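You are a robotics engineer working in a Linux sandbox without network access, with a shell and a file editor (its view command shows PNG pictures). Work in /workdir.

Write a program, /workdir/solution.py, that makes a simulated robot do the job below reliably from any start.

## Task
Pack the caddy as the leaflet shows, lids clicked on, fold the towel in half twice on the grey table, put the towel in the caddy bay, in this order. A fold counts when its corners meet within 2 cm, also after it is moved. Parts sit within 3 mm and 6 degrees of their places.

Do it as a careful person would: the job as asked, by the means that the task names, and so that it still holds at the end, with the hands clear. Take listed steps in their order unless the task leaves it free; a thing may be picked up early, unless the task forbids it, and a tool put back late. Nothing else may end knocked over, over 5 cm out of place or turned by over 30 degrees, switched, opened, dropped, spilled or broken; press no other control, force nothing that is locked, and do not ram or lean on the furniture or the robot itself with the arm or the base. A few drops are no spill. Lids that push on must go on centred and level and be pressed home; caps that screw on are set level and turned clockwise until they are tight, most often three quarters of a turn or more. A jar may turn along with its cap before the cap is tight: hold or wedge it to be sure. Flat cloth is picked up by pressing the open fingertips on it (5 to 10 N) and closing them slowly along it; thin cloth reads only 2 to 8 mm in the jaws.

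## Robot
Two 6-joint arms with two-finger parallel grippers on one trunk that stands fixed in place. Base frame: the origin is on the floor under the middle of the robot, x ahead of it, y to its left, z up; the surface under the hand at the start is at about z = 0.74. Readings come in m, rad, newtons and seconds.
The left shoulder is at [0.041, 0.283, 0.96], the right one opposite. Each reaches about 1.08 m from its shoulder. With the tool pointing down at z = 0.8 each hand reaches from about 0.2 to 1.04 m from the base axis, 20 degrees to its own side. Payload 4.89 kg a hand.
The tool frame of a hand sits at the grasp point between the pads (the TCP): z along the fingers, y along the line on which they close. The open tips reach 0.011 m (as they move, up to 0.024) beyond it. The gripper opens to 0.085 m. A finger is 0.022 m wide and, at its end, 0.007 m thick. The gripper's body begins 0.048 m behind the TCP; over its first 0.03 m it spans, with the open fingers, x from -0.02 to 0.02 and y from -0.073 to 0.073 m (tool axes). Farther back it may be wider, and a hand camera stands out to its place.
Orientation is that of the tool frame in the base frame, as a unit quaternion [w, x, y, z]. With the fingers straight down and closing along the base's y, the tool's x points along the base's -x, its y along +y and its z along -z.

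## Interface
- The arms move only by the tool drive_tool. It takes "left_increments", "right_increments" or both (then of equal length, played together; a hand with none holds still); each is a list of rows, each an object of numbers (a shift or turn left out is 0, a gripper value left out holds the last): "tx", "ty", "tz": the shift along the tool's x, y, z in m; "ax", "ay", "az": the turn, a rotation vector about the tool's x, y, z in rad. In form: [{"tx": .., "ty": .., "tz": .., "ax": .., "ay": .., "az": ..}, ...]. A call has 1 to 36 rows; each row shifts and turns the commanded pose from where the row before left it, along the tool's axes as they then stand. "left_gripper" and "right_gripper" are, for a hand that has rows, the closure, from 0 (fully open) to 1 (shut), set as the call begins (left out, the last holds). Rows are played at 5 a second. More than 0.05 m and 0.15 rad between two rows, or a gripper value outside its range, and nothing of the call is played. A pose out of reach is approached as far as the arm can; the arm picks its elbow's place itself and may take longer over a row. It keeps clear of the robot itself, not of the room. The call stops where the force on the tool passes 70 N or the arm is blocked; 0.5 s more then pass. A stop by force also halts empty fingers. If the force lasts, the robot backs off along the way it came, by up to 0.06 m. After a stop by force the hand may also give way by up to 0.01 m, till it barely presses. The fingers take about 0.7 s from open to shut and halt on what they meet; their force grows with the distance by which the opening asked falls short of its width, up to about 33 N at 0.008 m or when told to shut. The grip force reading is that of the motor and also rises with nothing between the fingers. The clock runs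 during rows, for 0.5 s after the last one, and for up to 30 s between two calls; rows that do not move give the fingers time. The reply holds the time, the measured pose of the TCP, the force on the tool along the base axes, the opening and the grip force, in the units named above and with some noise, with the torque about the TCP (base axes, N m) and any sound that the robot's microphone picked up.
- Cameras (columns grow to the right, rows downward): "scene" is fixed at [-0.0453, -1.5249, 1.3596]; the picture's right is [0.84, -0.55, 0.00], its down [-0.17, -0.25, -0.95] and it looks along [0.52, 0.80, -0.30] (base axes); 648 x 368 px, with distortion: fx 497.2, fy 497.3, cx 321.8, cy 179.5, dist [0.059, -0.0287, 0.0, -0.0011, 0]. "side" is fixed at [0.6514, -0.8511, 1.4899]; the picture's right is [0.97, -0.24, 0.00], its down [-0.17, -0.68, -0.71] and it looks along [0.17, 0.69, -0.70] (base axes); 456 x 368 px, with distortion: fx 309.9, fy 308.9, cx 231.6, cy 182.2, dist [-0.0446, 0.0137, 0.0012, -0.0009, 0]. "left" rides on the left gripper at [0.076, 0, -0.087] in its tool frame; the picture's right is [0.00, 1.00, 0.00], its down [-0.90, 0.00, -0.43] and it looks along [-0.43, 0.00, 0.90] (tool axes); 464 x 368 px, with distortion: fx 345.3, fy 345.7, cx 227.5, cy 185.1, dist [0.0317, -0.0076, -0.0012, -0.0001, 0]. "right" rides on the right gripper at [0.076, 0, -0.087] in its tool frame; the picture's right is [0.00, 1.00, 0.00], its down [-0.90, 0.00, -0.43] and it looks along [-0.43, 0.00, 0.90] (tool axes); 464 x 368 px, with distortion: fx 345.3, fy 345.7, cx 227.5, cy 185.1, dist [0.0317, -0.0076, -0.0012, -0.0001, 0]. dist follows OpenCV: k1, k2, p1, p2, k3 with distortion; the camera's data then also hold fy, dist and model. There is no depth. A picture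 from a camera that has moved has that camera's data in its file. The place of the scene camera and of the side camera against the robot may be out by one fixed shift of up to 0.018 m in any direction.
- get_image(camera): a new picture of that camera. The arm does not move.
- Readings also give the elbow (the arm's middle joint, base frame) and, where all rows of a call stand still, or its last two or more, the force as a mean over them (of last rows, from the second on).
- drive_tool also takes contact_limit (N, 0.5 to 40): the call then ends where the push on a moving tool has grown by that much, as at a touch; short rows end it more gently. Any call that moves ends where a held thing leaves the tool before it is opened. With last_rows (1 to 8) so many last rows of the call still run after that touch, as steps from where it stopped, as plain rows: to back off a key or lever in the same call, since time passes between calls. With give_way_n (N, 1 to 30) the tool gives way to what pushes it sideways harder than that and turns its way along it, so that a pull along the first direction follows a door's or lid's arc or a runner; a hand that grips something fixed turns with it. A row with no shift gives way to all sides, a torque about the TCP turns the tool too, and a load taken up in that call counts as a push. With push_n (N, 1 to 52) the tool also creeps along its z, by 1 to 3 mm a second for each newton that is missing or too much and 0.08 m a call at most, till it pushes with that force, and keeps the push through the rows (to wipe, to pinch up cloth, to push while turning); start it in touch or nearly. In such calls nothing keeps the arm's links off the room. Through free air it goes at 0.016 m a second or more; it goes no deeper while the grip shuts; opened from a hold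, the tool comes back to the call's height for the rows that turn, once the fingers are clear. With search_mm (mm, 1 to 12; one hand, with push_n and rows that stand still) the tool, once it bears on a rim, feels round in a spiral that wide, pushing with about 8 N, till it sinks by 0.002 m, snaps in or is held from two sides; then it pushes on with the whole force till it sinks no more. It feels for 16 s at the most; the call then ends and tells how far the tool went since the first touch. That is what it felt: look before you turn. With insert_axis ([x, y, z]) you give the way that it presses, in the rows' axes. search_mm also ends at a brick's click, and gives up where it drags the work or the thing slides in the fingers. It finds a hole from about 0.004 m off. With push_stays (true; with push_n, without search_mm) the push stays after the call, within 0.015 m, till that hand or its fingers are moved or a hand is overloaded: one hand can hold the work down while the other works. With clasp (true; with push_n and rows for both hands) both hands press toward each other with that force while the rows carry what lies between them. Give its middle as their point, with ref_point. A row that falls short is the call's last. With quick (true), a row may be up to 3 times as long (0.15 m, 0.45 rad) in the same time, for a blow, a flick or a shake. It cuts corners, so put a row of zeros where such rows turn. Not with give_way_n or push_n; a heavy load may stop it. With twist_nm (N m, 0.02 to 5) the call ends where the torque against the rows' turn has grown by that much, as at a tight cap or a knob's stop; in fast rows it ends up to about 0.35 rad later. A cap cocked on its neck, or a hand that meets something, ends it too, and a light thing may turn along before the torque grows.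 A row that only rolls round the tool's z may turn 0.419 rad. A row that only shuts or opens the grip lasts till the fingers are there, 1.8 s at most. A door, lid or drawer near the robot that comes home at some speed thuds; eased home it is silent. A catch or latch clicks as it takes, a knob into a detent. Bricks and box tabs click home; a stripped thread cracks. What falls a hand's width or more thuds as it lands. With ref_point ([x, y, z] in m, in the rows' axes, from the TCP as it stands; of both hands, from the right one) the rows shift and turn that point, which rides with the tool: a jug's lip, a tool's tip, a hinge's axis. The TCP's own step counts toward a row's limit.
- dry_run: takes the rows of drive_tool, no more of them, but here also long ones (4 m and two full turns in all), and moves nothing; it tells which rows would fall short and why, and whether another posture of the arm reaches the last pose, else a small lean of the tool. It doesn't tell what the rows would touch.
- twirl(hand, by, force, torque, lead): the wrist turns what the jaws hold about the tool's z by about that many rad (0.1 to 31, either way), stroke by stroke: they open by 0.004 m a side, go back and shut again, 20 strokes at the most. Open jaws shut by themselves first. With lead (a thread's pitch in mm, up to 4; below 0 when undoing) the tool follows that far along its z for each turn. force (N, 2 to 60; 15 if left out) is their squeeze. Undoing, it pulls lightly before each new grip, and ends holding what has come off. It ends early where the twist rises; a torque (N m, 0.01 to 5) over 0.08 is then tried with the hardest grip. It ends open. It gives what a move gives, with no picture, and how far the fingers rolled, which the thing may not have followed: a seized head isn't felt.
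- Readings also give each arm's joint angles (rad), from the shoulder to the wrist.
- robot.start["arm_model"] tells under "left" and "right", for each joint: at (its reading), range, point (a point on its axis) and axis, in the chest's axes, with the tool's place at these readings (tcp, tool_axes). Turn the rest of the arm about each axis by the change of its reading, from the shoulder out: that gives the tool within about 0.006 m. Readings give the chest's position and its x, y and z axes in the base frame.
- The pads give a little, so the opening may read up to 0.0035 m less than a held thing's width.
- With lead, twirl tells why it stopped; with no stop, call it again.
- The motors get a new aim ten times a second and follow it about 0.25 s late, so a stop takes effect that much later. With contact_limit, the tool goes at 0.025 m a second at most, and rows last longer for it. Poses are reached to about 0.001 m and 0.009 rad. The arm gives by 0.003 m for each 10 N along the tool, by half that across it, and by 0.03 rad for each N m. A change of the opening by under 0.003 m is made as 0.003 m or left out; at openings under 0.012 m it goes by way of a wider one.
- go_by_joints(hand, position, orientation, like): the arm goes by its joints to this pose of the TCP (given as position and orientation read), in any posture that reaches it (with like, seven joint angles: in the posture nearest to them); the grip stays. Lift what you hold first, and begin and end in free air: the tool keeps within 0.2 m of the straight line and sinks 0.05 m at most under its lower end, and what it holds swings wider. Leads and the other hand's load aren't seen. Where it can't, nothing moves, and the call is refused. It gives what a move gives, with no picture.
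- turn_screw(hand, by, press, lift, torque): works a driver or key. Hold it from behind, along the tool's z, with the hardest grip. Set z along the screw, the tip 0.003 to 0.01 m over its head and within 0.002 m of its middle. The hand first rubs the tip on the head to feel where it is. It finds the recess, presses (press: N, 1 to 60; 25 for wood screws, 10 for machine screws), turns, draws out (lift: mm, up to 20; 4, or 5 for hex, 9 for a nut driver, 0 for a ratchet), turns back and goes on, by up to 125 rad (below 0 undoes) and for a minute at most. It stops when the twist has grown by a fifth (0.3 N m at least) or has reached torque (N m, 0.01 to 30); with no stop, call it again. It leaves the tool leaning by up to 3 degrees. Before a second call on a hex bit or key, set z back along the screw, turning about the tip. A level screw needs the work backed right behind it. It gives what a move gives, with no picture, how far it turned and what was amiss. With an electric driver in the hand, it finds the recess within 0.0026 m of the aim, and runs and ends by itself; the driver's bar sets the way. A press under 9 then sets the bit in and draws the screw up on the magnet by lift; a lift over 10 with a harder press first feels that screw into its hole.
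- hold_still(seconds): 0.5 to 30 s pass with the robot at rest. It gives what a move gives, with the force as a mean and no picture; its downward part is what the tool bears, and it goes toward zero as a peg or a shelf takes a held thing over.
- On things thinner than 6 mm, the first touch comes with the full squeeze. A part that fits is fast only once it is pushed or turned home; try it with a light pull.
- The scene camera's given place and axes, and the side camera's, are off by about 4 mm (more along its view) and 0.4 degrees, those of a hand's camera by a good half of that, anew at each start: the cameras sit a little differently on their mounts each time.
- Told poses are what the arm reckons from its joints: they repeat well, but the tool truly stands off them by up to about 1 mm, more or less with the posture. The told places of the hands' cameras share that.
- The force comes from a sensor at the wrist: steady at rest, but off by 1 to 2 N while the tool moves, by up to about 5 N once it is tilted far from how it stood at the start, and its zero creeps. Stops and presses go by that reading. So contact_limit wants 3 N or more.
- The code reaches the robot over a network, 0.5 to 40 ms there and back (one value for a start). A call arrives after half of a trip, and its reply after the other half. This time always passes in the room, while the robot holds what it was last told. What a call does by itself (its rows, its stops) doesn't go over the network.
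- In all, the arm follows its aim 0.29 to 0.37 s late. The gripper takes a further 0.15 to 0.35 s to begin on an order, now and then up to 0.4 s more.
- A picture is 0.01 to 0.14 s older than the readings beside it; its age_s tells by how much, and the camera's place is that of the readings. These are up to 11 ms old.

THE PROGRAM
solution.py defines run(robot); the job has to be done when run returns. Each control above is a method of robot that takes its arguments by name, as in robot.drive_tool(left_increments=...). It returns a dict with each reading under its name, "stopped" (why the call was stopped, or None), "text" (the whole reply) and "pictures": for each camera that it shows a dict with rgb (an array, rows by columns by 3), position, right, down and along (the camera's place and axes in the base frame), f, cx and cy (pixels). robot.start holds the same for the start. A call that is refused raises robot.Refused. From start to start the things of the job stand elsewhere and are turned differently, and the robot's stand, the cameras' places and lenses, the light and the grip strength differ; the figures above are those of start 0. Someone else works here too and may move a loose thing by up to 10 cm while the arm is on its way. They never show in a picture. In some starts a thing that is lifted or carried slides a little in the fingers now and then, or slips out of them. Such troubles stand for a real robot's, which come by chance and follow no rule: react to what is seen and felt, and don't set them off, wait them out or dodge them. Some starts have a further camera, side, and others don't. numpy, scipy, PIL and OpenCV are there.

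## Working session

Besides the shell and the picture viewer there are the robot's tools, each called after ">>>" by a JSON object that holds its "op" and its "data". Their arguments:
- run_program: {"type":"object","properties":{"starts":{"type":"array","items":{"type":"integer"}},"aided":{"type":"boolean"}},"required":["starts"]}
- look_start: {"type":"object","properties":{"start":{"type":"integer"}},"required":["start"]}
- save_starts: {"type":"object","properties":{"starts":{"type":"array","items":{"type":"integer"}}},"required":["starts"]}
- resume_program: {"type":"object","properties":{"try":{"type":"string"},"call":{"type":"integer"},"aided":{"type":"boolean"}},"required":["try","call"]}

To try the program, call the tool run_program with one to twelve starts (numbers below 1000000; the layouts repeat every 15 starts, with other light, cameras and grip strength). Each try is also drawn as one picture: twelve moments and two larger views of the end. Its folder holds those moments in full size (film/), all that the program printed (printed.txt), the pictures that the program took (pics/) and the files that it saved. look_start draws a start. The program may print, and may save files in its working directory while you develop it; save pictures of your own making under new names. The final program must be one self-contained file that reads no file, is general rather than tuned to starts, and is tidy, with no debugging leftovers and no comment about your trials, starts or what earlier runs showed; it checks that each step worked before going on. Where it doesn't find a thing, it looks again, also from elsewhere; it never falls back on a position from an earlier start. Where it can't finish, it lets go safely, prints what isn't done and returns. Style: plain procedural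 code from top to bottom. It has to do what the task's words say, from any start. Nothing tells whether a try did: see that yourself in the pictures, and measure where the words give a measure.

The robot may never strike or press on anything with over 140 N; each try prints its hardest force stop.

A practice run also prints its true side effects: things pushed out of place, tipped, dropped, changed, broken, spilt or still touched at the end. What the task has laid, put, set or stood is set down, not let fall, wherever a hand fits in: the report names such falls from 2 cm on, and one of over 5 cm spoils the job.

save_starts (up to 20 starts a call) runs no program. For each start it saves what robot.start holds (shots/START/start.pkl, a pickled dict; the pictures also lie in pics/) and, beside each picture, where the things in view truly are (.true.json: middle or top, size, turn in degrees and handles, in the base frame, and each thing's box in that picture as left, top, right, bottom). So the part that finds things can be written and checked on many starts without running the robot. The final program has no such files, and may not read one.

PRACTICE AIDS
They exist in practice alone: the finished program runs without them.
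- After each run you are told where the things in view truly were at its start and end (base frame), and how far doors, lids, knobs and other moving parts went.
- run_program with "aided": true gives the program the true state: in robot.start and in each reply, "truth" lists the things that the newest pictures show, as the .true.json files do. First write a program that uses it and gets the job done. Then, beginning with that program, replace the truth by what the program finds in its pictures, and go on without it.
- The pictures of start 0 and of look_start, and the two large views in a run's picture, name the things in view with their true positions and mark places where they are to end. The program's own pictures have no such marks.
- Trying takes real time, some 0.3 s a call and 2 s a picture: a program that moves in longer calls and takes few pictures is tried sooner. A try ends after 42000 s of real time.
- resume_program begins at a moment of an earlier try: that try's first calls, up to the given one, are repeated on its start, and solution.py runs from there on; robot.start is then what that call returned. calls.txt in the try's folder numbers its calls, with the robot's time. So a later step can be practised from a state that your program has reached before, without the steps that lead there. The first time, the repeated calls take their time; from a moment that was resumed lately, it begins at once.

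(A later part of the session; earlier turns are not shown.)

>>> {"op": "run_program", "data": {"starts": [36,37,38,39,40,41,42,43,44,45,46,47], "aided": true}}

```text
start 36: the program ran to its end; ended at 794 s after 481 calls; force stops 0; side effects: none; picture: runs/015_start36/film.png
truly, at the start (base frame, m): training caddy middle [0.772, -0.347, 0.77], turned -94.0 degrees; caddy divider middle [0.965, -0.274, 0.782], turned -90.0 degrees; caddy divider middle [0.965, -0.31, 0.782], turned -90.0 degrees; caddy divider middle [0.965, -0.346, 0.782], turned -90.0 degrees; black stopwatch middle [0.953, -0.589, 0.75], turned -2.0 degrees; sports bottle middle [1.012, 0.07, 0.81], turned -44.0 degrees; sports bottle middle [0.914, -0.092, 0.81], turned 47.0 degrees; sports bottle middle [0.979, -0.201, 0.81], turned 172.0 degrees; sports bottle middle [0.688, 0.011, 0.81], turned 40.0 degrees; bottle lid middle [0.724, 0.115, 0.757], turned -177.0 degrees; bottle lid middle [0.793, -0.117, 0.757], turned -37.0 degrees; bottle lid middle [0.775, -0.014, 0.757], turned 73.0 degrees; bottle lid middle [0.676, -0.087, 0.757], turned -128.0 degrees; towel middle [0.806, 0.33, 0.756], its own corners [[0.876, 0.425, 0.743], [0.89, 0.268, 0.742], [0.762, 0.206, 0.76], [0.638, 0.425, 0.743]], 43% lying open; grey table top [0.945, -0.075, 0.74], turned -90.0 degrees; caddy bay top [0.74, -0.318, 0.744], turned -94.0 degrees
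truly, at the end (base frame, m): training caddy middle [0.772, -0.345, 0.77], turned -94.0 degrees; caddy divider middle [0.873, -0.256, 0.782], turned -94.0 degrees; caddy divider middle [0.869, -0.324, 0.782], turned -94.0 degrees; caddy divider middle [0.863, -0.392, 0.782], turned -94.0 degrees; black stopwatch middle [0.704, -0.478, 0.754], turned -94.0 degrees; sports bottle middle [0.876, -0.221, 0.814], turned -71.0 degrees; sports bottle middle [0.87, -0.289, 0.814], turned 32.0 degrees; sports bottle middle [0.866, -0.357, 0.814], turned 165.0 degrees; sports bottle middle [0.862, -0.425, 0.814], turned 12.0 degrees; bottle lid middle [0.876, -0.221, 0.889], turned 149.0 degrees; bottle lid middle [0.87, -0.289, 0.889], turned -69.0 degrees; bottle lid middle [0.866, -0.357, 0.889], turned 49.0 degrees; bottle lid middle [0.862, -0.425, 0.889], turned -154.0 degrees; towel middle [0.719, -0.044, 0.752], its own corners [[0.654, -0.099, 0.765], [0.582, -0.042, 0.746], [0.587, -0.048, 0.75], [0.638, -0.108, 0.753]], 29% lying open; grey table top [0.945, -0.075, 0.74], turned -90.0 degrees; caddy bay top [0.74, -0.316, 0.744], turned -94.0 degrees

start 37: the program ran to its end; ended at 737 s after 430 calls; force stops 0; side effects: none; picture: runs/015_start37/film.png
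truly, at the start (base frame, m): training caddy middle [0.775, -0.388, 0.77], turned -90.0 degrees; caddy divider middle [0.965, -0.324, 0.782], turned -90.0 degrees; caddy divider middle [0.965, -0.36, 0.782], turned -90.0 degrees; caddy divider middle [0.965, -0.396, 0.782], turned -90.0 degrees; black stopwatch middle [0.98, -0.552, 0.75], turned 24.0 degrees; sports bottle middle [0.862, -0.067, 0.81], turned -95.0 degrees; sports bottle middle [0.851, 0.055, 0.81], turned 44.0 degrees; sports bottle middle [0.785, -0.167, 0.81], turned -14.0 degrees; sports bottle middle [1.007, -0.167, 0.81], turned -51.0 degrees; bottle lid middle [0.705, -0.159, 0.757], turned 174.0 degrees; bottle lid middle [0.972, -0.04, 0.757], turned 36.0 degrees; bottle lid middle [0.725, 0.085, 0.757], turned 111.0 degrees; bottle lid middle [0.721, -0.075, 0.757], turned -37.0 degrees; towel middle [0.804, 0.278, 0.756], its own corners [[0.889, 0.357, 0.743], [0.885, 0.195, 0.743], [0.785, 0.249, 0.786], [0.657, 0.398, 0.743]], 39% lying open; grey table top [0.945, -0.125, 0.74], turned -90.0 degrees; caddy bay top [0.741, -0.36, 0.744], turned -90.0 degrees
truly, at the end (base frame, m): training caddy middle [0.775, -0.388, 0.77], turned -90.0 degrees; caddy divider middle [0.869, -0.292, 0.782], turned -90.0 degrees; caddy divider middle [0.87, -0.36, 0.782], turned -90.0 degrees; caddy divider middle [0.87, -0.428, 0.782], turned -90.0 degrees; black stopwatch middle [0.716, -0.523, 0.754], turned -90.0 degrees; sports bottle middle [0.869, -0.258, 0.814], turned -110.0 degrees; sports bottle middle [0.87, -0.326, 0.814], turned 22.0 degrees; sports bottle middle [0.869, -0.393, 0.814], turned -23.0 degrees; sports bottle middle [0.87, -0.462, 0.814], turned -58.0 degrees; bottle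 lid middle [0.869, -0.258, 0.889], turned 132.0 degrees; bottle lid middle [0.87, -0.326, 0.889], turned 21.0 degrees; bottle lid middle [0.869, -0.393, 0.889], turned 82.0 degrees; bottle lid middle [0.87, -0.462, 0.889], turned -55.0 degrees; towel middle [0.716, -0.088, 0.752], its own corners [[0.626, -0.139, 0.753], [0.584, -0.084, 0.746], [0.584, -0.091, 0.741], [0.635, -0.124, 0.767]], 29% lying open; grey table top [0.945, -0.125, 0.74], turned -90.0 degrees; caddy bay top [0.741, -0.36, 0.744], turned -90.0 degrees

start 38: the program ran to its end; ended at 836 s after 505 calls; force stops 0; side effects: none; picture: runs/015_start38/film.png
truly, at the start (base frame, m): training caddy middle [0.758, -0.419, 0.77], turned -94.0 degrees; caddy divider middle [0.965, -0.374, 0.782], turned -90.0 degrees; caddy divider middle [0.965, -0.41, 0.782], turned -90.0 degrees; caddy divider middle [0.965, -0.446, 0.782], turned -90.0 degrees; black stopwatch middle [0.969, -0.577, 0.75], turned -159.0 degrees; sports bottle middle [1.054, -0.116, 0.81], turned 69.0 degrees; sports bottle middle [0.78, -0.167, 0.81], turned 89.0 degrees; sports bottle middle [0.988, -0.225, 0.81], turned -112.0 degrees; sports bottle middle [0.814, 0.048, 0.81], turned -127.0 degrees; bottle lid middle [1.032, -0.007, 0.757], turned 54.0 degrees; bottle lid middle [0.912, -0.074, 0.757], turned 152.0 degrees; bottle lid middle [0.712, -0.088, 0.757], turned -63.0 degrees; bottle lid middle [0.657, -0.198, 0.757], turned 26.0 degrees; towel middle [0.79, 0.216, 0.757], its own corners [[0.853, 0.314, 0.743], [0.873, 0.16, 0.742], [0.771, 0.123, 0.783], [0.618, 0.298, 0.743]], 41% lying open; grey table top [0.945, -0.175, 0.74], turned -90.0 degrees; caddy bay top [0.726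, -0.389, 0.744], turned -94.0 degrees
truly, at the end (base frame, m): training caddy middle [0.759, -0.419, 0.77], turned -94.0 degrees; caddy divider middle [0.86, -0.331, 0.782], turned -94.0 degrees; caddy divider middle [0.855, -0.398, 0.782], turned -94.0 degrees; caddy divider middle [0.85, -0.466, 0.782], turned -94.0 degrees; black stopwatch middle [0.689, -0.551, 0.754], turned -94.0 degrees; sports bottle middle [0.863, -0.296, 0.814], turned 57.0 degrees; sports bottle middle [0.859, -0.364, 0.814], turned 76.0 degrees; sports bottle middle [0.853, -0.433, 0.814], turned -115.0 degrees; sports bottle middle [0.847, -0.501, 0.814], turned -153.0 degrees; bottle lid middle [0.863, -0.296, 0.889], turned 34.0 degrees; bottle lid middle [0.859, -0.364, 0.889], turned 134.0 degrees; bottle lid middle [0.853, -0.433, 0.889], turned -84.0 degrees; bottle lid middle [0.847, -0.501, 0.889], turned -32.0 degrees; towel middle [0.729, -0.384, 0.757], its own corners [[0.775, -0.492, 0.77], [0.769, -0.499, 0.748], [0.77, -0.491, 0.753], [0.777, -0.491, 0.763]], 26% lying open; grey table top [0.945, -0.175, 0.74], turned -90.0 degrees; caddy bay top [0.727, -0.389, 0.744], turned -94.0 degrees

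start 39: the program ran to its end; ended at 843 s after 508 calls; force stops 0; side effects: none; picture: runs/015_start39/film.png
truly, at the start (base frame, m): training caddy middle [0.75, -0.524, 0.77], turned -89.0 degrees; caddy divider middle [0.965, -0.424, 0.782], turned -90.0 degrees; caddy divider middle [0.965, -0.46, 0.782], turned -90.0 degrees; caddy divider middle [0.965, -0.496, 0.782], turned -90.0 degrees; black stopwatch middle [0.886, -0.768, 0.75], turned 74.0 degrees; sports bottle middle [0.857, -0.064, 0.81], turned 41.0 degrees; sports bottle middle [0.923, -0.272, 0.81], turned -129.0 degrees; sports bottle middle [0.995, -0.119, 0.81], turned -101.0 degrees; sports bottle middle [1.016, 0.011, 0.81], turned -29.0 degrees; bottle lid middle [0.723, -0.012, 0.757], turned -169.0 degrees; bottle lid middle [0.73, -0.138, 0.757], turned 172.0 degrees; bottle lid middle [0.823, -0.276, 0.757], turned -6.0 degrees; bottle lid middle [0.652, -0.223, 0.757], turned -81.0 degrees; towel middle [0.788, 0.179, 0.757], its own corners [[0.855, 0.273, 0.744], [0.87, 0.116, 0.742], [0.766, 0.089, 0.79], [0.622, 0.268, 0.743]], 41% lying open; grey table top [0.945, -0.225, 0.74], turned -90.0 degrees; caddy bay top [0.716, -0.497, 0.744], turned -89.0 degrees
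truly, at the end (base frame, m): training caddy middle [0.748, -0.523, 0.77], turned -89.0 degrees; caddy divider middle [0.841, -0.426, 0.782], turned -89.0 degrees; caddy divider middle [0.842, -0.494, 0.782], turned -89.0 degrees; caddy divider middle [0.843, -0.562, 0.782], turned -89.0 degrees; black stopwatch middle [0.69, -0.66, 0.754], turned -89.0 degrees; sports bottle middle [0.84, -0.391, 0.814], turned 28.0 degrees; sports bottle middle [0.842, -0.458, 0.814], turned -129.0 degrees; sports bottle middle [0.843, -0.527, 0.814], turned -110.0 degrees; sports bottle middle [0.847, -0.596, 0.814], turned -43.0 degrees; bottle lid middle [0.84, -0.391, 0.889], turned 156.0 degrees; bottle lid middle [0.842, -0.458, 0.889], turned 161.0 degrees; bottle lid middle [0.843, -0.527, 0.889], turned -6.0 degrees; bottle lid middle [0.847, -0.596, 0.889], turned -85.0 degrees; towel middle [0.778, 0.193, 0.752], its own corners [[0.665, 0.21, 0.744], [0.824, 0.427, 0.729], [0.804, 0.045, 0.757], [0.695, -0.008, 0.743]], 44% lying open; grey table top [0.945, -0.225, 0.74], turned -90.0 degrees; caddy bay top [0.713, -0.496, 0.744], turned -89.0 degrees

start 40: the program ran to its end; ended at 842 s after 495 calls; force stops 0; side effects: none; picture: runs/015_start40/film.png
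truly, at the start (base frame, m): training caddy middle [0.764, -0.369, 0.77], turned -91.0 degrees; caddy divider middle [0.965, -0.274, 0.782], turned -90.0 degrees; caddy divider middle [0.965, -0.31, 0.782], turned -90.0 degrees; caddy divider middle [0.965, -0.346, 0.782], turned -90.0 degrees; black stopwatch middle [0.961, -0.437, 0.75], turned -22.0 degrees; sports bottle middle [0.864, -0.087, 0.81], turned 76.0 degrees; sports bottle middle [0.869, 0.178, 0.81], turned -94.0 degrees; sports bottle middle [1.033, 0.132, 0.81], turned 143.0 degrees; sports bottle middle [0.851, 0.008, 0.81], turned -10.0 degrees; bottle lid middle [0.733, -0.128, 0.757], turned 131.0 degrees; bottle lid middle [0.732, 0.019, 0.757], turned -66.0 degrees; bottle lid middle [0.953, -0.116, 0.757], turned -127.0 degrees; bottle lid middle [0.967, 0.043, 0.757], turned -169.0 degrees; towel middle [0.797, 0.349, 0.756], its own corners [[0.841, 0.455, 0.743], [0.896, 0.293, 0.743], [0.783, 0.316, 0.778], [0.61, 0.401, 0.743]], 42% lying open; grey table top [0.945, -0.075, 0.74], turned -90.0 degrees; caddy bay top [0.731, -0.341, 0.744], turned -91.0 degrees
truly, at the end (base frame, m): training caddy middle [0.765, -0.369, 0.77], turned -91.0 degrees; caddy divider middle [0.862, -0.276, 0.782], turned -91.0 degrees; caddy divider middle [0.86, -0.343, 0.782], turned -91.0 degrees; caddy divider middle [0.86, -0.411, 0.782], turned -91.0 degrees; black stopwatch middle [0.705, -0.555, 0.756], turned 88.0 degrees; sports bottle middle [0.865, -0.241, 0.814], turned 62.0 degrees; sports bottle middle [0.861, -0.311, 0.814], turned -123.0 degrees; sports bottle middle [0.861, -0.379, 0.814], turned 111.0 degrees; sports bottle middle [0.861, -0.445, 0.814], turned -32.0 degrees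; bottle lid middle [0.865, -0.241, 0.889], turned 119.0 degrees; bottle lid middle [0.861, -0.311, 0.889], turned -90.0 degrees; bottle lid middle [0.861, -0.379, 0.889], turned -138.0 degrees; bottle lid middle [0.861, -0.445, 0.889], turned 167.0 degrees; towel middle [0.731, -0.346, 0.757], its own corners [[0.789, -0.447, 0.758], [0.784, -0.446, 0.752], [0.785, -0.45, 0.747], [0.782, -0.453, 0.77]], 26% lying open; grey table top [0.945, -0.075, 0.74], turned -90.0 degrees; caddy bay top [0.732, -0.341, 0.744], turned -91.0 degrees

start 41: the program ran to its end; ended at 773 s after 461 calls; force stops 0; side effects: none; picture: runs/015_start41/film.png
truly, at the start (base frame, m): training caddy middle [0.778, -0.333, 0.77], turned -88.0 degrees; caddy divider middle [0.965, -0.224, 0.782], turned -90.0 degrees; caddy divider middle [0.965, -0.26, 0.782], turned -90.0 degrees; caddy divider middle [0.965, -0.296, 0.782], turned -90.0 degrees; black stopwatch middle [0.886, -0.586, 0.75], turned -71.0 degrees; sports bottle middle [0.977, -0.112, 0.81], turned -65.0 degrees; sports bottle middle [0.662, 0.051, 0.81], turned -147.0 degrees; sports bottle middle [0.831, 0.045, 0.81], turned -83.0 degrees; sports bottle middle [0.963, 0.119, 0.81], turned -25.0 degrees; bottle lid middle [0.842, 0.18, 0.757], turned 168.0 degrees; bottle lid middle [0.788, -0.094, 0.757], turned -141.0 degrees; bottle lid middle [0.693, 0.184, 0.757], turned -128.0 degrees; bottle lid middle [0.879, -0.054, 0.757], turned 169.0 degrees; towel middle [0.835, 0.397, 0.757], its own corners [[0.86, 0.486, 0.743], [0.942, 0.344, 0.746], [0.829, 0.284, 0.783], [0.651, 0.443, 0.743]], 40% lying open; grey table top [0.945, -0.025, 0.74], turned -90.0 degrees; caddy bay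 top [0.743, -0.307, 0.744], turned -88.0 degrees
truly, at the end (base frame, m): training caddy middle [0.777, -0.335, 0.77], turned -88.0 degrees; caddy divider middle [0.869, -0.236, 0.782], turned -88.0 degrees; caddy divider middle [0.871, -0.304, 0.782], turned -88.0 degrees; caddy divider middle [0.873, -0.372, 0.782], turned -88.0 degrees; black stopwatch middle [0.723, -0.473, 0.754], turned -88.0 degrees; sports bottle middle [0.869, -0.202, 0.814], turned -73.0 degrees; sports bottle middle [0.869, -0.269, 0.814], turned -175.0 degrees; sports bottle middle [0.874, -0.339, 0.814], turned -104.0 degrees; sports bottle middle [0.877, -0.409, 0.814], turned -48.0 degrees; bottle lid middle [0.869, -0.202, 0.889], turned 132.0 degrees; bottle lid middle [0.869, -0.269, 0.889], turned -153.0 degrees; bottle lid middle [0.874, -0.339, 0.889], turned -161.0 degrees; bottle lid middle [0.877, -0.409, 0.889], turned 156.0 degrees; towel middle [0.749, -0.311, 0.759], its own corners [[0.804, -0.416, 0.757], [0.796, -0.41, 0.752], [0.8, -0.415, 0.747], [0.801, -0.421, 0.771]], 25% lying open; grey table top [0.945, -0.025, 0.74], turned -90.0 degrees; caddy bay top [0.742, -0.308, 0.744], turned -88.0 degrees

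start 42: the program ran to its end; ended at 699 s after 419 calls; force stops 0; side effects: none; picture: runs/015_start42/film.png
truly, at the start (base frame, m): training caddy middle [0.761, -0.395, 0.77], turned -83.0 degrees; caddy divider middle [0.965, -0.224, 0.782], turned -90.0 degrees; caddy divider middle [0.965, -0.26, 0.782], turned -90.0 degrees; caddy divider middle [0.965, -0.296, 0.782], turned -90.0 degrees; black stopwatch middle [0.972, -0.38, 0.75], turned -154.0 degrees; sports bottle middle [0.725, -0.128, 0.81], turned -108.0 degrees; sports bottle middle [0.799, -0.015, 0.81], turned 115.0 degrees; sports bottle middle [1.038, -0.076, 0.81], turned 89.0 degrees; sports bottle middle [0.92, -0.005, 0.81], turned 98.0 degrees; bottle lid middle [0.878, 0.158, 0.757], turned -149.0 degrees; bottle lid middle [0.732, 0.134, 0.757], turned -67.0 degrees; bottle lid middle [0.675, -0.006, 0.757], turned -170.0 degrees; bottle lid middle [0.897, -0.099, 0.757], turned 44.0 degrees; towel middle [0.858, 0.318, 0.756], its own corners [[0.93, 0.416, 0.743], [0.938, 0.257, 0.743], [0.853, 0.263, 0.773], [0.692, 0.411, 0.743]], 41% lying open; grey table top [0.945, -0.025, 0.74], turned -90.0 degrees; caddy bay top [0.724, -0.372, 0.744], turned -83.0 degrees
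truly, at the end (base frame, m): training caddy middle [0.759, -0.395, 0.77], turned -84.0 degrees; caddy divider middle [0.843, -0.29, 0.782], turned -84.0 degrees; caddy divider middle [0.85, -0.356, 0.782], turned -84.0 degrees; caddy divider middle [0.858, -0.424, 0.782], turned -83.0 degrees; black stopwatch middle [0.716, -0.536, 0.754], turned -84.0 degrees; sports bottle middle [0.841, -0.255, 0.814], turned -114.0 degrees; sports bottle middle [0.846, -0.323, 0.814], turned 103.0 degrees; sports bottle middle [0.854, -0.39, 0.814], turned 82.0 degrees; sports bottle middle [0.862, -0.457, 0.814], turned 86.0 degrees; bottle lid middle [0.841, -0.255, 0.889], turned -174.0 degrees; bottle lid middle [0.846, -0.323, 0.889], turned -92.0 degrees; bottle lid middle [0.854, -0.39, 0.889], turned 171.0 degrees; bottle lid middle [0.862, -0.457, 0.889], turned 38.0 degrees; towel middle [0.721, -0.375, 0.757], its own corners [[0.795, -0.469, 0.76], [0.787, -0.466, 0.754], [0.788, -0.469, 0.747], [0.784, -0.477, 0.771]], 27% lying open; grey table top [0.945, -0.025, 0.74], turned -90.0 degrees; caddy bay top [0.723, -0.371, 0.744], turned -84.0 degrees

start 43: the program ran to its end; ended at 903 s after 538 calls; force stops 0; side effects: none; picture: runs/015_start43/film.png
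truly, at the start (base frame, m): training caddy middle [0.767, -0.477, 0.77], turned -89.0 degrees; caddy divider middle [0.965, -0.424, 0.782], turned -90.0 degrees; caddy divider middle [0.965, -0.46, 0.782], turned -90.0 degrees; caddy divider middle [0.965, -0.496, 0.782], turned -90.0 degrees; black stopwatch middle [0.902, -0.708, 0.75], turned 11.0 degrees; sports bottle middle [0.904, -0.064, 0.81], turned 96.0 degrees; sports bottle middle [0.861, -0.235, 0.81], turned -55.0 degrees; sports bottle middle [0.701, -0.241, 0.81], turned 72.0 degrees; sports bottle middle [0.947, -0.193, 0.81], turned -88.0 degrees; bottle lid middle [0.777, -0.143, 0.757], turned 144.0 degrees; bottle lid middle [0.98, -0.276, 0.757], turned -65.0 degrees; bottle lid middle [0.669, -0.055, 0.757], turned -155.0 degrees; bottle lid middle [0.802, -0.037, 0.757], turned -94.0 degrees; towel middle [0.823, 0.186, 0.758], its own corners [[0.888, 0.278, 0.743], [0.902, 0.121, 0.743], [0.806, 0.122, 0.809], [0.656, 0.267, 0.743]], 39% lying open; caddy bay top [0.732, -0.45, 0.744], turned -89.0 degrees
truly, at the end (base frame, m): training caddy middle [0.766, -0.475, 0.77], turned -89.0 degrees; caddy divider middle [0.86, -0.378, 0.782], turned -89.0 degrees; caddy divider middle [0.861, -0.446, 0.782], turned -89.0 degrees; caddy divider middle [0.862, -0.514, 0.782], turned -89.0 degrees; black stopwatch middle [0.709, -0.611, 0.754], turned -89.0 degrees; sports bottle middle [0.86, -0.344, 0.814], turned 82.0 degrees; sports bottle middle [0.861, -0.411, 0.814], turned -58.0 degrees; sports bottle middle [0.861, -0.48, 0.814], turned 71.0 degrees; sports bottle middle [0.863, -0.548, 0.814], turned -94.0 degrees; bottle lid middle [0.86, -0.344, 0.889], turned 132.0 degrees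; bottle lid middle [0.861, -0.411, 0.889], turned -65.0 degrees; bottle lid middle [0.861, -0.48, 0.889], turned -175.0 degrees; bottle lid middle [0.863, -0.548, 0.889], turned -110.0 degrees; towel middle [0.735, -0.434, 0.756], its own corners [[0.79, -0.549, 0.755], [0.775, -0.515, 0.757], [0.784, -0.528, 0.769], [0.792, -0.55, 0.75]], 27% lying open; grey table top [0.945, -0.225, 0.74], turned -90.0 degrees; caddy bay top [0.732, -0.448, 0.744], turned -89.0 degrees

start 44: the program ran to its end; ended at 739 s after 448 calls; force stops 0; side effects: none; picture: runs/015_start44/film.png
truly, at the start (base frame, m): training caddy middle [0.757, -0.336, 0.77], turned -88.0 degrees; caddy divider middle [0.965, -0.274, 0.782], turned -90.0 degrees; caddy divider middle [0.965, -0.31, 0.782], turned -90.0 degrees; caddy divider middle [0.965, -0.346, 0.782], turned -90.0 degrees; black stopwatch middle [0.973, -0.444, 0.75], turned 143.0 degrees; sports bottle middle [1.017, -0.046, 0.81], turned -141.0 degrees; sports bottle middle [0.729, -0.088, 0.81], turned -31.0 degrees; sports bottle middle [0.828, -0.101, 0.81], turned 156.0 degrees; sports bottle middle [0.698, 0.025, 0.81], turned 102.0 degrees; bottle lid middle [0.998, 0.133, 0.757], turned 96.0 degrees; bottle lid middle [0.965, -0.192, 0.757], turned 130.0 degrees; bottle lid middle [0.908, 0.124, 0.757], turned 125.0 degrees; bottle lid middle [0.823, 0.002, 0.757], turned -69.0 degrees; towel middle [0.798, 0.34, 0.756], its own corners [[0.865, 0.443, 0.743], [0.878, 0.291, 0.742], [0.72, 0.183, 0.743], [0.653, 0.434, 0.743]], 41% lying open; grey table top [0.945, -0.075, 0.74], turned -90.0 degrees; caddy bay top [0.723, -0.31, 0.744], turned -88.0 degrees
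truly, at the end (base frame, m): training caddy middle [0.756, -0.336, 0.77], turned -88.0 degrees; caddy divider middle [0.847, -0.237, 0.782], turned -88.0 degrees; caddy divider middle [0.85, -0.306, 0.782], turned -88.0 degrees; caddy divider middle [0.852, -0.373, 0.782], turned -88.0 degrees; black stopwatch middle [0.702, -0.475, 0.754], turned -88.0 degrees; sports bottle middle [0.845, -0.204, 0.814], turned -153.0 degrees; sports bottle middle [0.85, -0.272, 0.814], turned -42.0 degrees; sports bottle middle [0.851, -0.34, 0.814], turned 146.0 degrees; sports bottle middle [0.854, -0.408, 0.814], turned 78.0 degrees; bottle lid middle [0.845, -0.204, 0.889], turned 75.0 degrees; bottle lid middle [0.85, -0.272, 0.889], turned 128.0 degrees; bottle lid middle [0.851, -0.34, 0.889], turned 98.0 degrees; bottle lid middle [0.854, -0.408, 0.889], turned -87.0 degrees; towel middle [0.729, -0.312, 0.758], its own corners [[0.782, -0.41, 0.753], [0.803, -0.405, 0.749], [0.791, -0.407, 0.762], [0.783, -0.418, 0.748]], 28% lying open; grey table top [0.945, -0.075, 0.74], turned -90.0 degrees; caddy bay top [0.721, -0.31, 0.744], turned -88.0 degrees

start 45: the program ran to its end; ended at 847 s after 507 calls; force stops 0; side effects: none; picture: runs/015_start45/film.png
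truly, at the start (base frame, m): training caddy middle [0.761, -0.401, 0.77], turned -96.0 degrees; caddy divider middle [0.965, -0.324, 0.782], turned -90.0 degrees; caddy divider middle [0.965, -0.36, 0.782], turned -90.0 degrees; caddy divider middle [0.965, -0.396, 0.782], turned -90.0 degrees; black stopwatch middle [0.979, -0.491, 0.75], turned 51.0 degrees; sports bottle middle [0.974, -0.049, 0.81], turned -85.0 degrees; sports bottle middle [0.888, 0.075, 0.81], turned -27.0 degrees; sports bottle middle [0.688, -0.097, 0.81], turned 63.0 degrees; sports bottle middle [0.865, -0.153, 0.81], turned 165.0 degrees; bottle lid middle [0.695, 0.067, 0.757], turned -177.0 degrees; bottle lid middle [0.953, -0.162, 0.757], turned 137.0 degrees; bottle lid middle [0.793, 0.036, 0.757], turned -35.0 degrees; bottle lid middle [0.786, -0.068, 0.757], turned 29.0 degrees; towel middle [0.829, 0.267, 0.755], its own corners [[0.889, 0.351, 0.743], [0.908, 0.199, 0.743], [0.805, 0.199, 0.796], [0.671, 0.371, 0.743]], 42% lying open; grey table top [0.945, -0.125, 0.74], turned -90.0 degrees; caddy bay top [0.73, -0.37, 0.744], turned -96.0 degrees
truly, at the end (base frame, m): training caddy middle [0.761, -0.397, 0.77], turned -97.0 degrees; caddy divider middle [0.866, -0.313, 0.782], turned -97.0 degrees; caddy divider middle [0.859, -0.381, 0.782], turned -97.0 degrees; caddy divider middle [0.85, -0.448, 0.782], turned -97.0 degrees; black stopwatch middle [0.687, -0.526, 0.754], turned -97.0 degrees; sports bottle middle [0.87, -0.281, 0.814], turned -106.0 degrees; sports bottle middle [0.863, -0.349, 0.814], turned -57.0 degrees; sports bottle middle [0.856, -0.415, 0.814], turned 39.0 degrees; sports bottle middle [0.723, -0.429, 0.771], turned 145.0 degrees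; bottle lid middle [0.87, -0.281, 0.889], turned 148.0 degrees; bottle lid middle [0.863, -0.349, 0.889], turned 122.0 degrees; bottle lid middle [0.856, -0.415, 0.889], turned -65.0 degrees; bottle lid middle [0.953, -0.016, 0.757], turned 44.0 degrees; towel middle [0.74, -0.403, 0.787], its own corners [[0.792, -0.476, 0.758], [0.781, -0.478, 0.752], [0.782, -0.485, 0.747], [0.768, -0.483, 0.756]], 20% lying open; grey table top [0.945, -0.125, 0.74], turned -90.0 degrees; caddy bay top [0.73, -0.366, 0.744], turned -97.0 degrees

start 46: the program ran to its end; ended at 751 s after 441 calls; force stops 1, the hardest at 70 N; side effects: none; picture: runs/015_start46/film.png
truly, at the start (base frame, m): training caddy middle [0.761, -0.446, 0.77], turned -94.0 degrees; caddy divider middle [0.965, -0.374, 0.782], turned -90.0 degrees; caddy divider middle [0.965, -0.41, 0.782], turned -90.0 degrees; caddy divider middle [0.965, -0.446, 0.782], turned -90.0 degrees; black stopwatch middle [0.991, -0.564, 0.75], turned 61.0 degrees; sports bottle middle [1.068, 0.045, 0.81], turned -91.0 degrees; sports bottle middle [1.016, -0.297, 0.81], turned 11.0 degrees; sports bottle middle [0.755, 0.022, 0.81], turned 39.0 degrees; sports bottle middle [0.969, -0.03, 0.81], turned -19.0 degrees; bottle lid middle [0.688, -0.177, 0.757], turned 40.0 degrees; bottle lid middle [0.868, -0.135, 0.757], turned -15.0 degrees; bottle lid middle [0.775, -0.079, 0.757], turned 149.0 degrees; bottle lid middle [0.83, -0.22, 0.757], turned -128.0 degrees; towel middle [0.798, 0.245, 0.756], its own corners [[0.873, 0.335, 0.746], [0.881, 0.179, 0.743], [0.746, 0.131, 0.762], [0.642, 0.351, 0.743]], 42% lying open; grey table top [0.945, -0.175, 0.74], turned -90.0 degrees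; caddy bay top [0.73, -0.416, 0.744], turned -94.0 degrees
truly, at the end (base frame, m): training caddy middle [0.76, -0.445, 0.77], turned -94.0 degrees; caddy divider middle [0.863, -0.357, 0.782], turned -94.0 degrees; caddy divider middle [0.857, -0.425, 0.782], turned -94.0 degrees; caddy divider middle [0.852, -0.492, 0.782], turned -94.0 degrees; black stopwatch middle [0.691, -0.575, 0.754], turned -95.0 degrees; sports bottle middle [0.865, -0.324, 0.814], turned -114.0 degrees; sports bottle middle [0.861, -0.391, 0.814], turned 7.0 degrees; sports bottle middle [0.854, -0.458, 0.814], turned 12.0 degrees; sports bottle middle [0.851, -0.526, 0.814], turned -38.0 degrees; bottle lid middle [0.865, -0.324, 0.889], turned 26.0 degrees; bottle lid middle [0.861, -0.391, 0.889], turned -30.0 degrees; bottle lid middle [0.854, -0.458, 0.889], turned 164.0 degrees; bottle lid middle [0.851, -0.526, 0.889], turned -77.0 degrees; towel middle [0.731, -0.414, 0.757], its own corners [[0.791, -0.518, 0.76], [0.773, -0.523, 0.749], [0.778, -0.518, 0.747], [0.779, -0.521, 0.77]], 27% lying open; grey table top [0.945, -0.175, 0.74], turned -90.0 degrees; caddy bay top [0.729, -0.415, 0.744], turned -94.0 degrees

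start 47: the program ran to its end; ended at 800 s after 479 calls; force stops 0; side effects: none; picture: runs/015_start47/film.png
truly, at the start (base frame, m): training caddy middle [0.769, -0.433, 0.77], turned -94.0 degrees; caddy divider middle [0.965, -0.324, 0.782], turned -90.0 degrees; caddy divider middle [0.965, -0.36, 0.782], turned -90.0 degrees; caddy divider middle [0.965, -0.396, 0.782], turned -90.0 degrees; black stopwatch middle [0.969, -0.593, 0.75], turned -96.0 degrees; sports bottle middle [0.823, 0.06, 0.81], turned 23.0 degrees; sports bottle middle [0.989, -0.078, 0.81], turned 22.0 degrees; sports bottle middle [0.656, -0.039, 0.81], turned -32.0 degrees; sports bottle middle [1.054, 0.056, 0.81], turned 107.0 degrees; bottle lid middle [0.668, 0.046, 0.757], turned 158.0 degrees; bottle lid middle [0.77, -0.057, 0.757], turned -74.0 degrees; bottle lid middle [0.918, -0.17, 0.757], turned -143.0 degrees; bottle lid middle [0.69, -0.134, 0.757], turned -141.0 degrees; towel middle [0.854, 0.268, 0.756], its own corners [[0.921, 0.364, 0.743], [0.934, 0.206, 0.743], [0.834, 0.229, 0.787], [0.688, 0.36, 0.743]], 41% lying open; grey table top [0.945, -0.125, 0.74], turned -90.0 degrees; caddy bay top [0.737, -0.403, 0.744], turned -94.0 degrees
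truly, at the end (base frame, m): training caddy middle [0.768, -0.432, 0.77], turned -94.0 degrees; caddy divider middle [0.869, -0.343, 0.782], turned -94.0 degrees; caddy divider middle [0.864, -0.411, 0.782], turned -94.0 degrees; caddy divider middle [0.859, -0.479, 0.782], turned -94.0 degrees; black stopwatch middle [0.699, -0.563, 0.754], turned -94.0 degrees; sports bottle middle [0.873, -0.311, 0.814], turned -5.0 degrees; sports bottle middle [0.869, -0.377, 0.814], turned 3.0 degrees; sports bottle middle [0.862, -0.446, 0.814], turned -59.0 degrees; sports bottle middle [0.857, -0.513, 0.814], turned 80.0 degrees; bottle lid middle [0.873, -0.311, 0.889], turned 126.0 degrees; bottle lid middle [0.869, -0.377, 0.889], turned -96.0 degrees; bottle lid middle [0.862, -0.445, 0.89], turned -155.0 degrees; bottle lid middle [0.857, -0.513, 0.889], turned 129.0 degrees; towel middle [0.738, -0.399, 0.758], its own corners [[0.79, -0.503, 0.759], [0.778, -0.515, 0.756], [0.785, -0.508, 0.747], [0.779, -0.503, 0.768]], 26% lying open; grey table top [0.945, -0.125, 0.74], turned -90.0 degrees; caddy bay top [0.736, -0.403, 0.744], turned -94.0 degrees
```

```bash
cd /workdir && cat tc.py && ls runs/015_start36 | head -60
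```

```text
import sys,re
run=sys.argv[1]
for s in sys.argv[2].split(','):
    L=open(f'runs/{run}_start{s}/log.txt').read().split('PACKED')[-1].splitlines()
    print('==',s); n=0
    lo,hi=(int(x) for x in sys.argv[3].split('-')) if len(sys.argv)>3 else (0,9999)
    for l in L:
        m=re.match(r'\[ *[\d.]+ c(\d+)\] *(.*)',l)
        if not m or not lo<=int(m[1])<=hi: continue
        t=m[2].replace('array(','').replace(')','').replace('(','')
        if t.startswith('holding'):
            v=re.findall(r"'(\w)\w+', ([\d.]+), \[([^\]]*)\]",t); t='   h '+' '.join(f"{a}{float(b)*1000:.1f}[{','.join(str(round(float(x))) for x in c.split(','))}]" for a,b,c in v)
            print(t,end=''); continue
        if t.startswith(('heap corners','triangle corners','variant','!')) and len(sys.argv)<5: continue
        t=re.sub(r'(\d\.\d{3})\d+',r'\1',t).replace(', ',',').replace('PEEK ','')
        t=re.sub(r' +',' ',t); t=re.sub(r' open [\d.]+','',t)
        print('\n'+m[1],t[:170],end='')
    print()
003_right_search_for.pkl
005_right_calibrate.pkl
007_right_calibrate.pkl
009_right_calibrate.pkl
011_right_calibrate.pkl
013_right_calibrate.pkl
015_right_search_for.pkl
017_right_search_for.pkl
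019_right_racked_dividers.pkl
021_right_pick_divider.pkl
026_right_insert_divider.pkl
036_right_racked_dividers.pkl
038_right_pick_divider.pkl
046_right_insert_divider.pkl
054_right_racked_dividers.pkl
056_right_pick_divider.pkl
061_right_insert_divider.pkl
069_left_locate.pkl
071_right_locate.pkl
073_right_pick.pkl
082_right_stow_bottle.pkl
087_right_stow_bottle.pkl
088_left_locate.pkl
090_right_locate.pkl
092_right_pick.pkl
100_right_stow_bottle.pkl
105_right_stow_bottle.pkl
116_right_stow_bottle.pkl
117_left_locate.pkl
119_right_locate.pkl
121_right_pick.pkl
129_right_stow_bottle.pkl
134_right_stow_bottle.pkl
135_left_locate.pkl
137_right_locate.pkl
140_left_pick.pkl
142_left_pick.pkl
144_left_pick.pkl
147_right_search_for.pkl
148_left_locate.pkl
150_right_locate.pkl
153_left_pick.pkl
164_right_pick.pkl
172_right_stow_bottle.pkl
177_right_stow_bottle.pkl
178_left_locate.pkl
180_right_locate.pkl
182_right_pick.pkl
190_right_click_lid.pkl
196_left_locate.pkl
198_right_locate.pkl
200_right_pick.pkl
208_right_click_lid.pkl
219_left_locate.pkl
221_right_locate.pkl
223_right_pick.pkl
228_right_click_lid.pkl
240_left_locate.pkl
242_right_locate.pkl
244_right_pick.pkl
```

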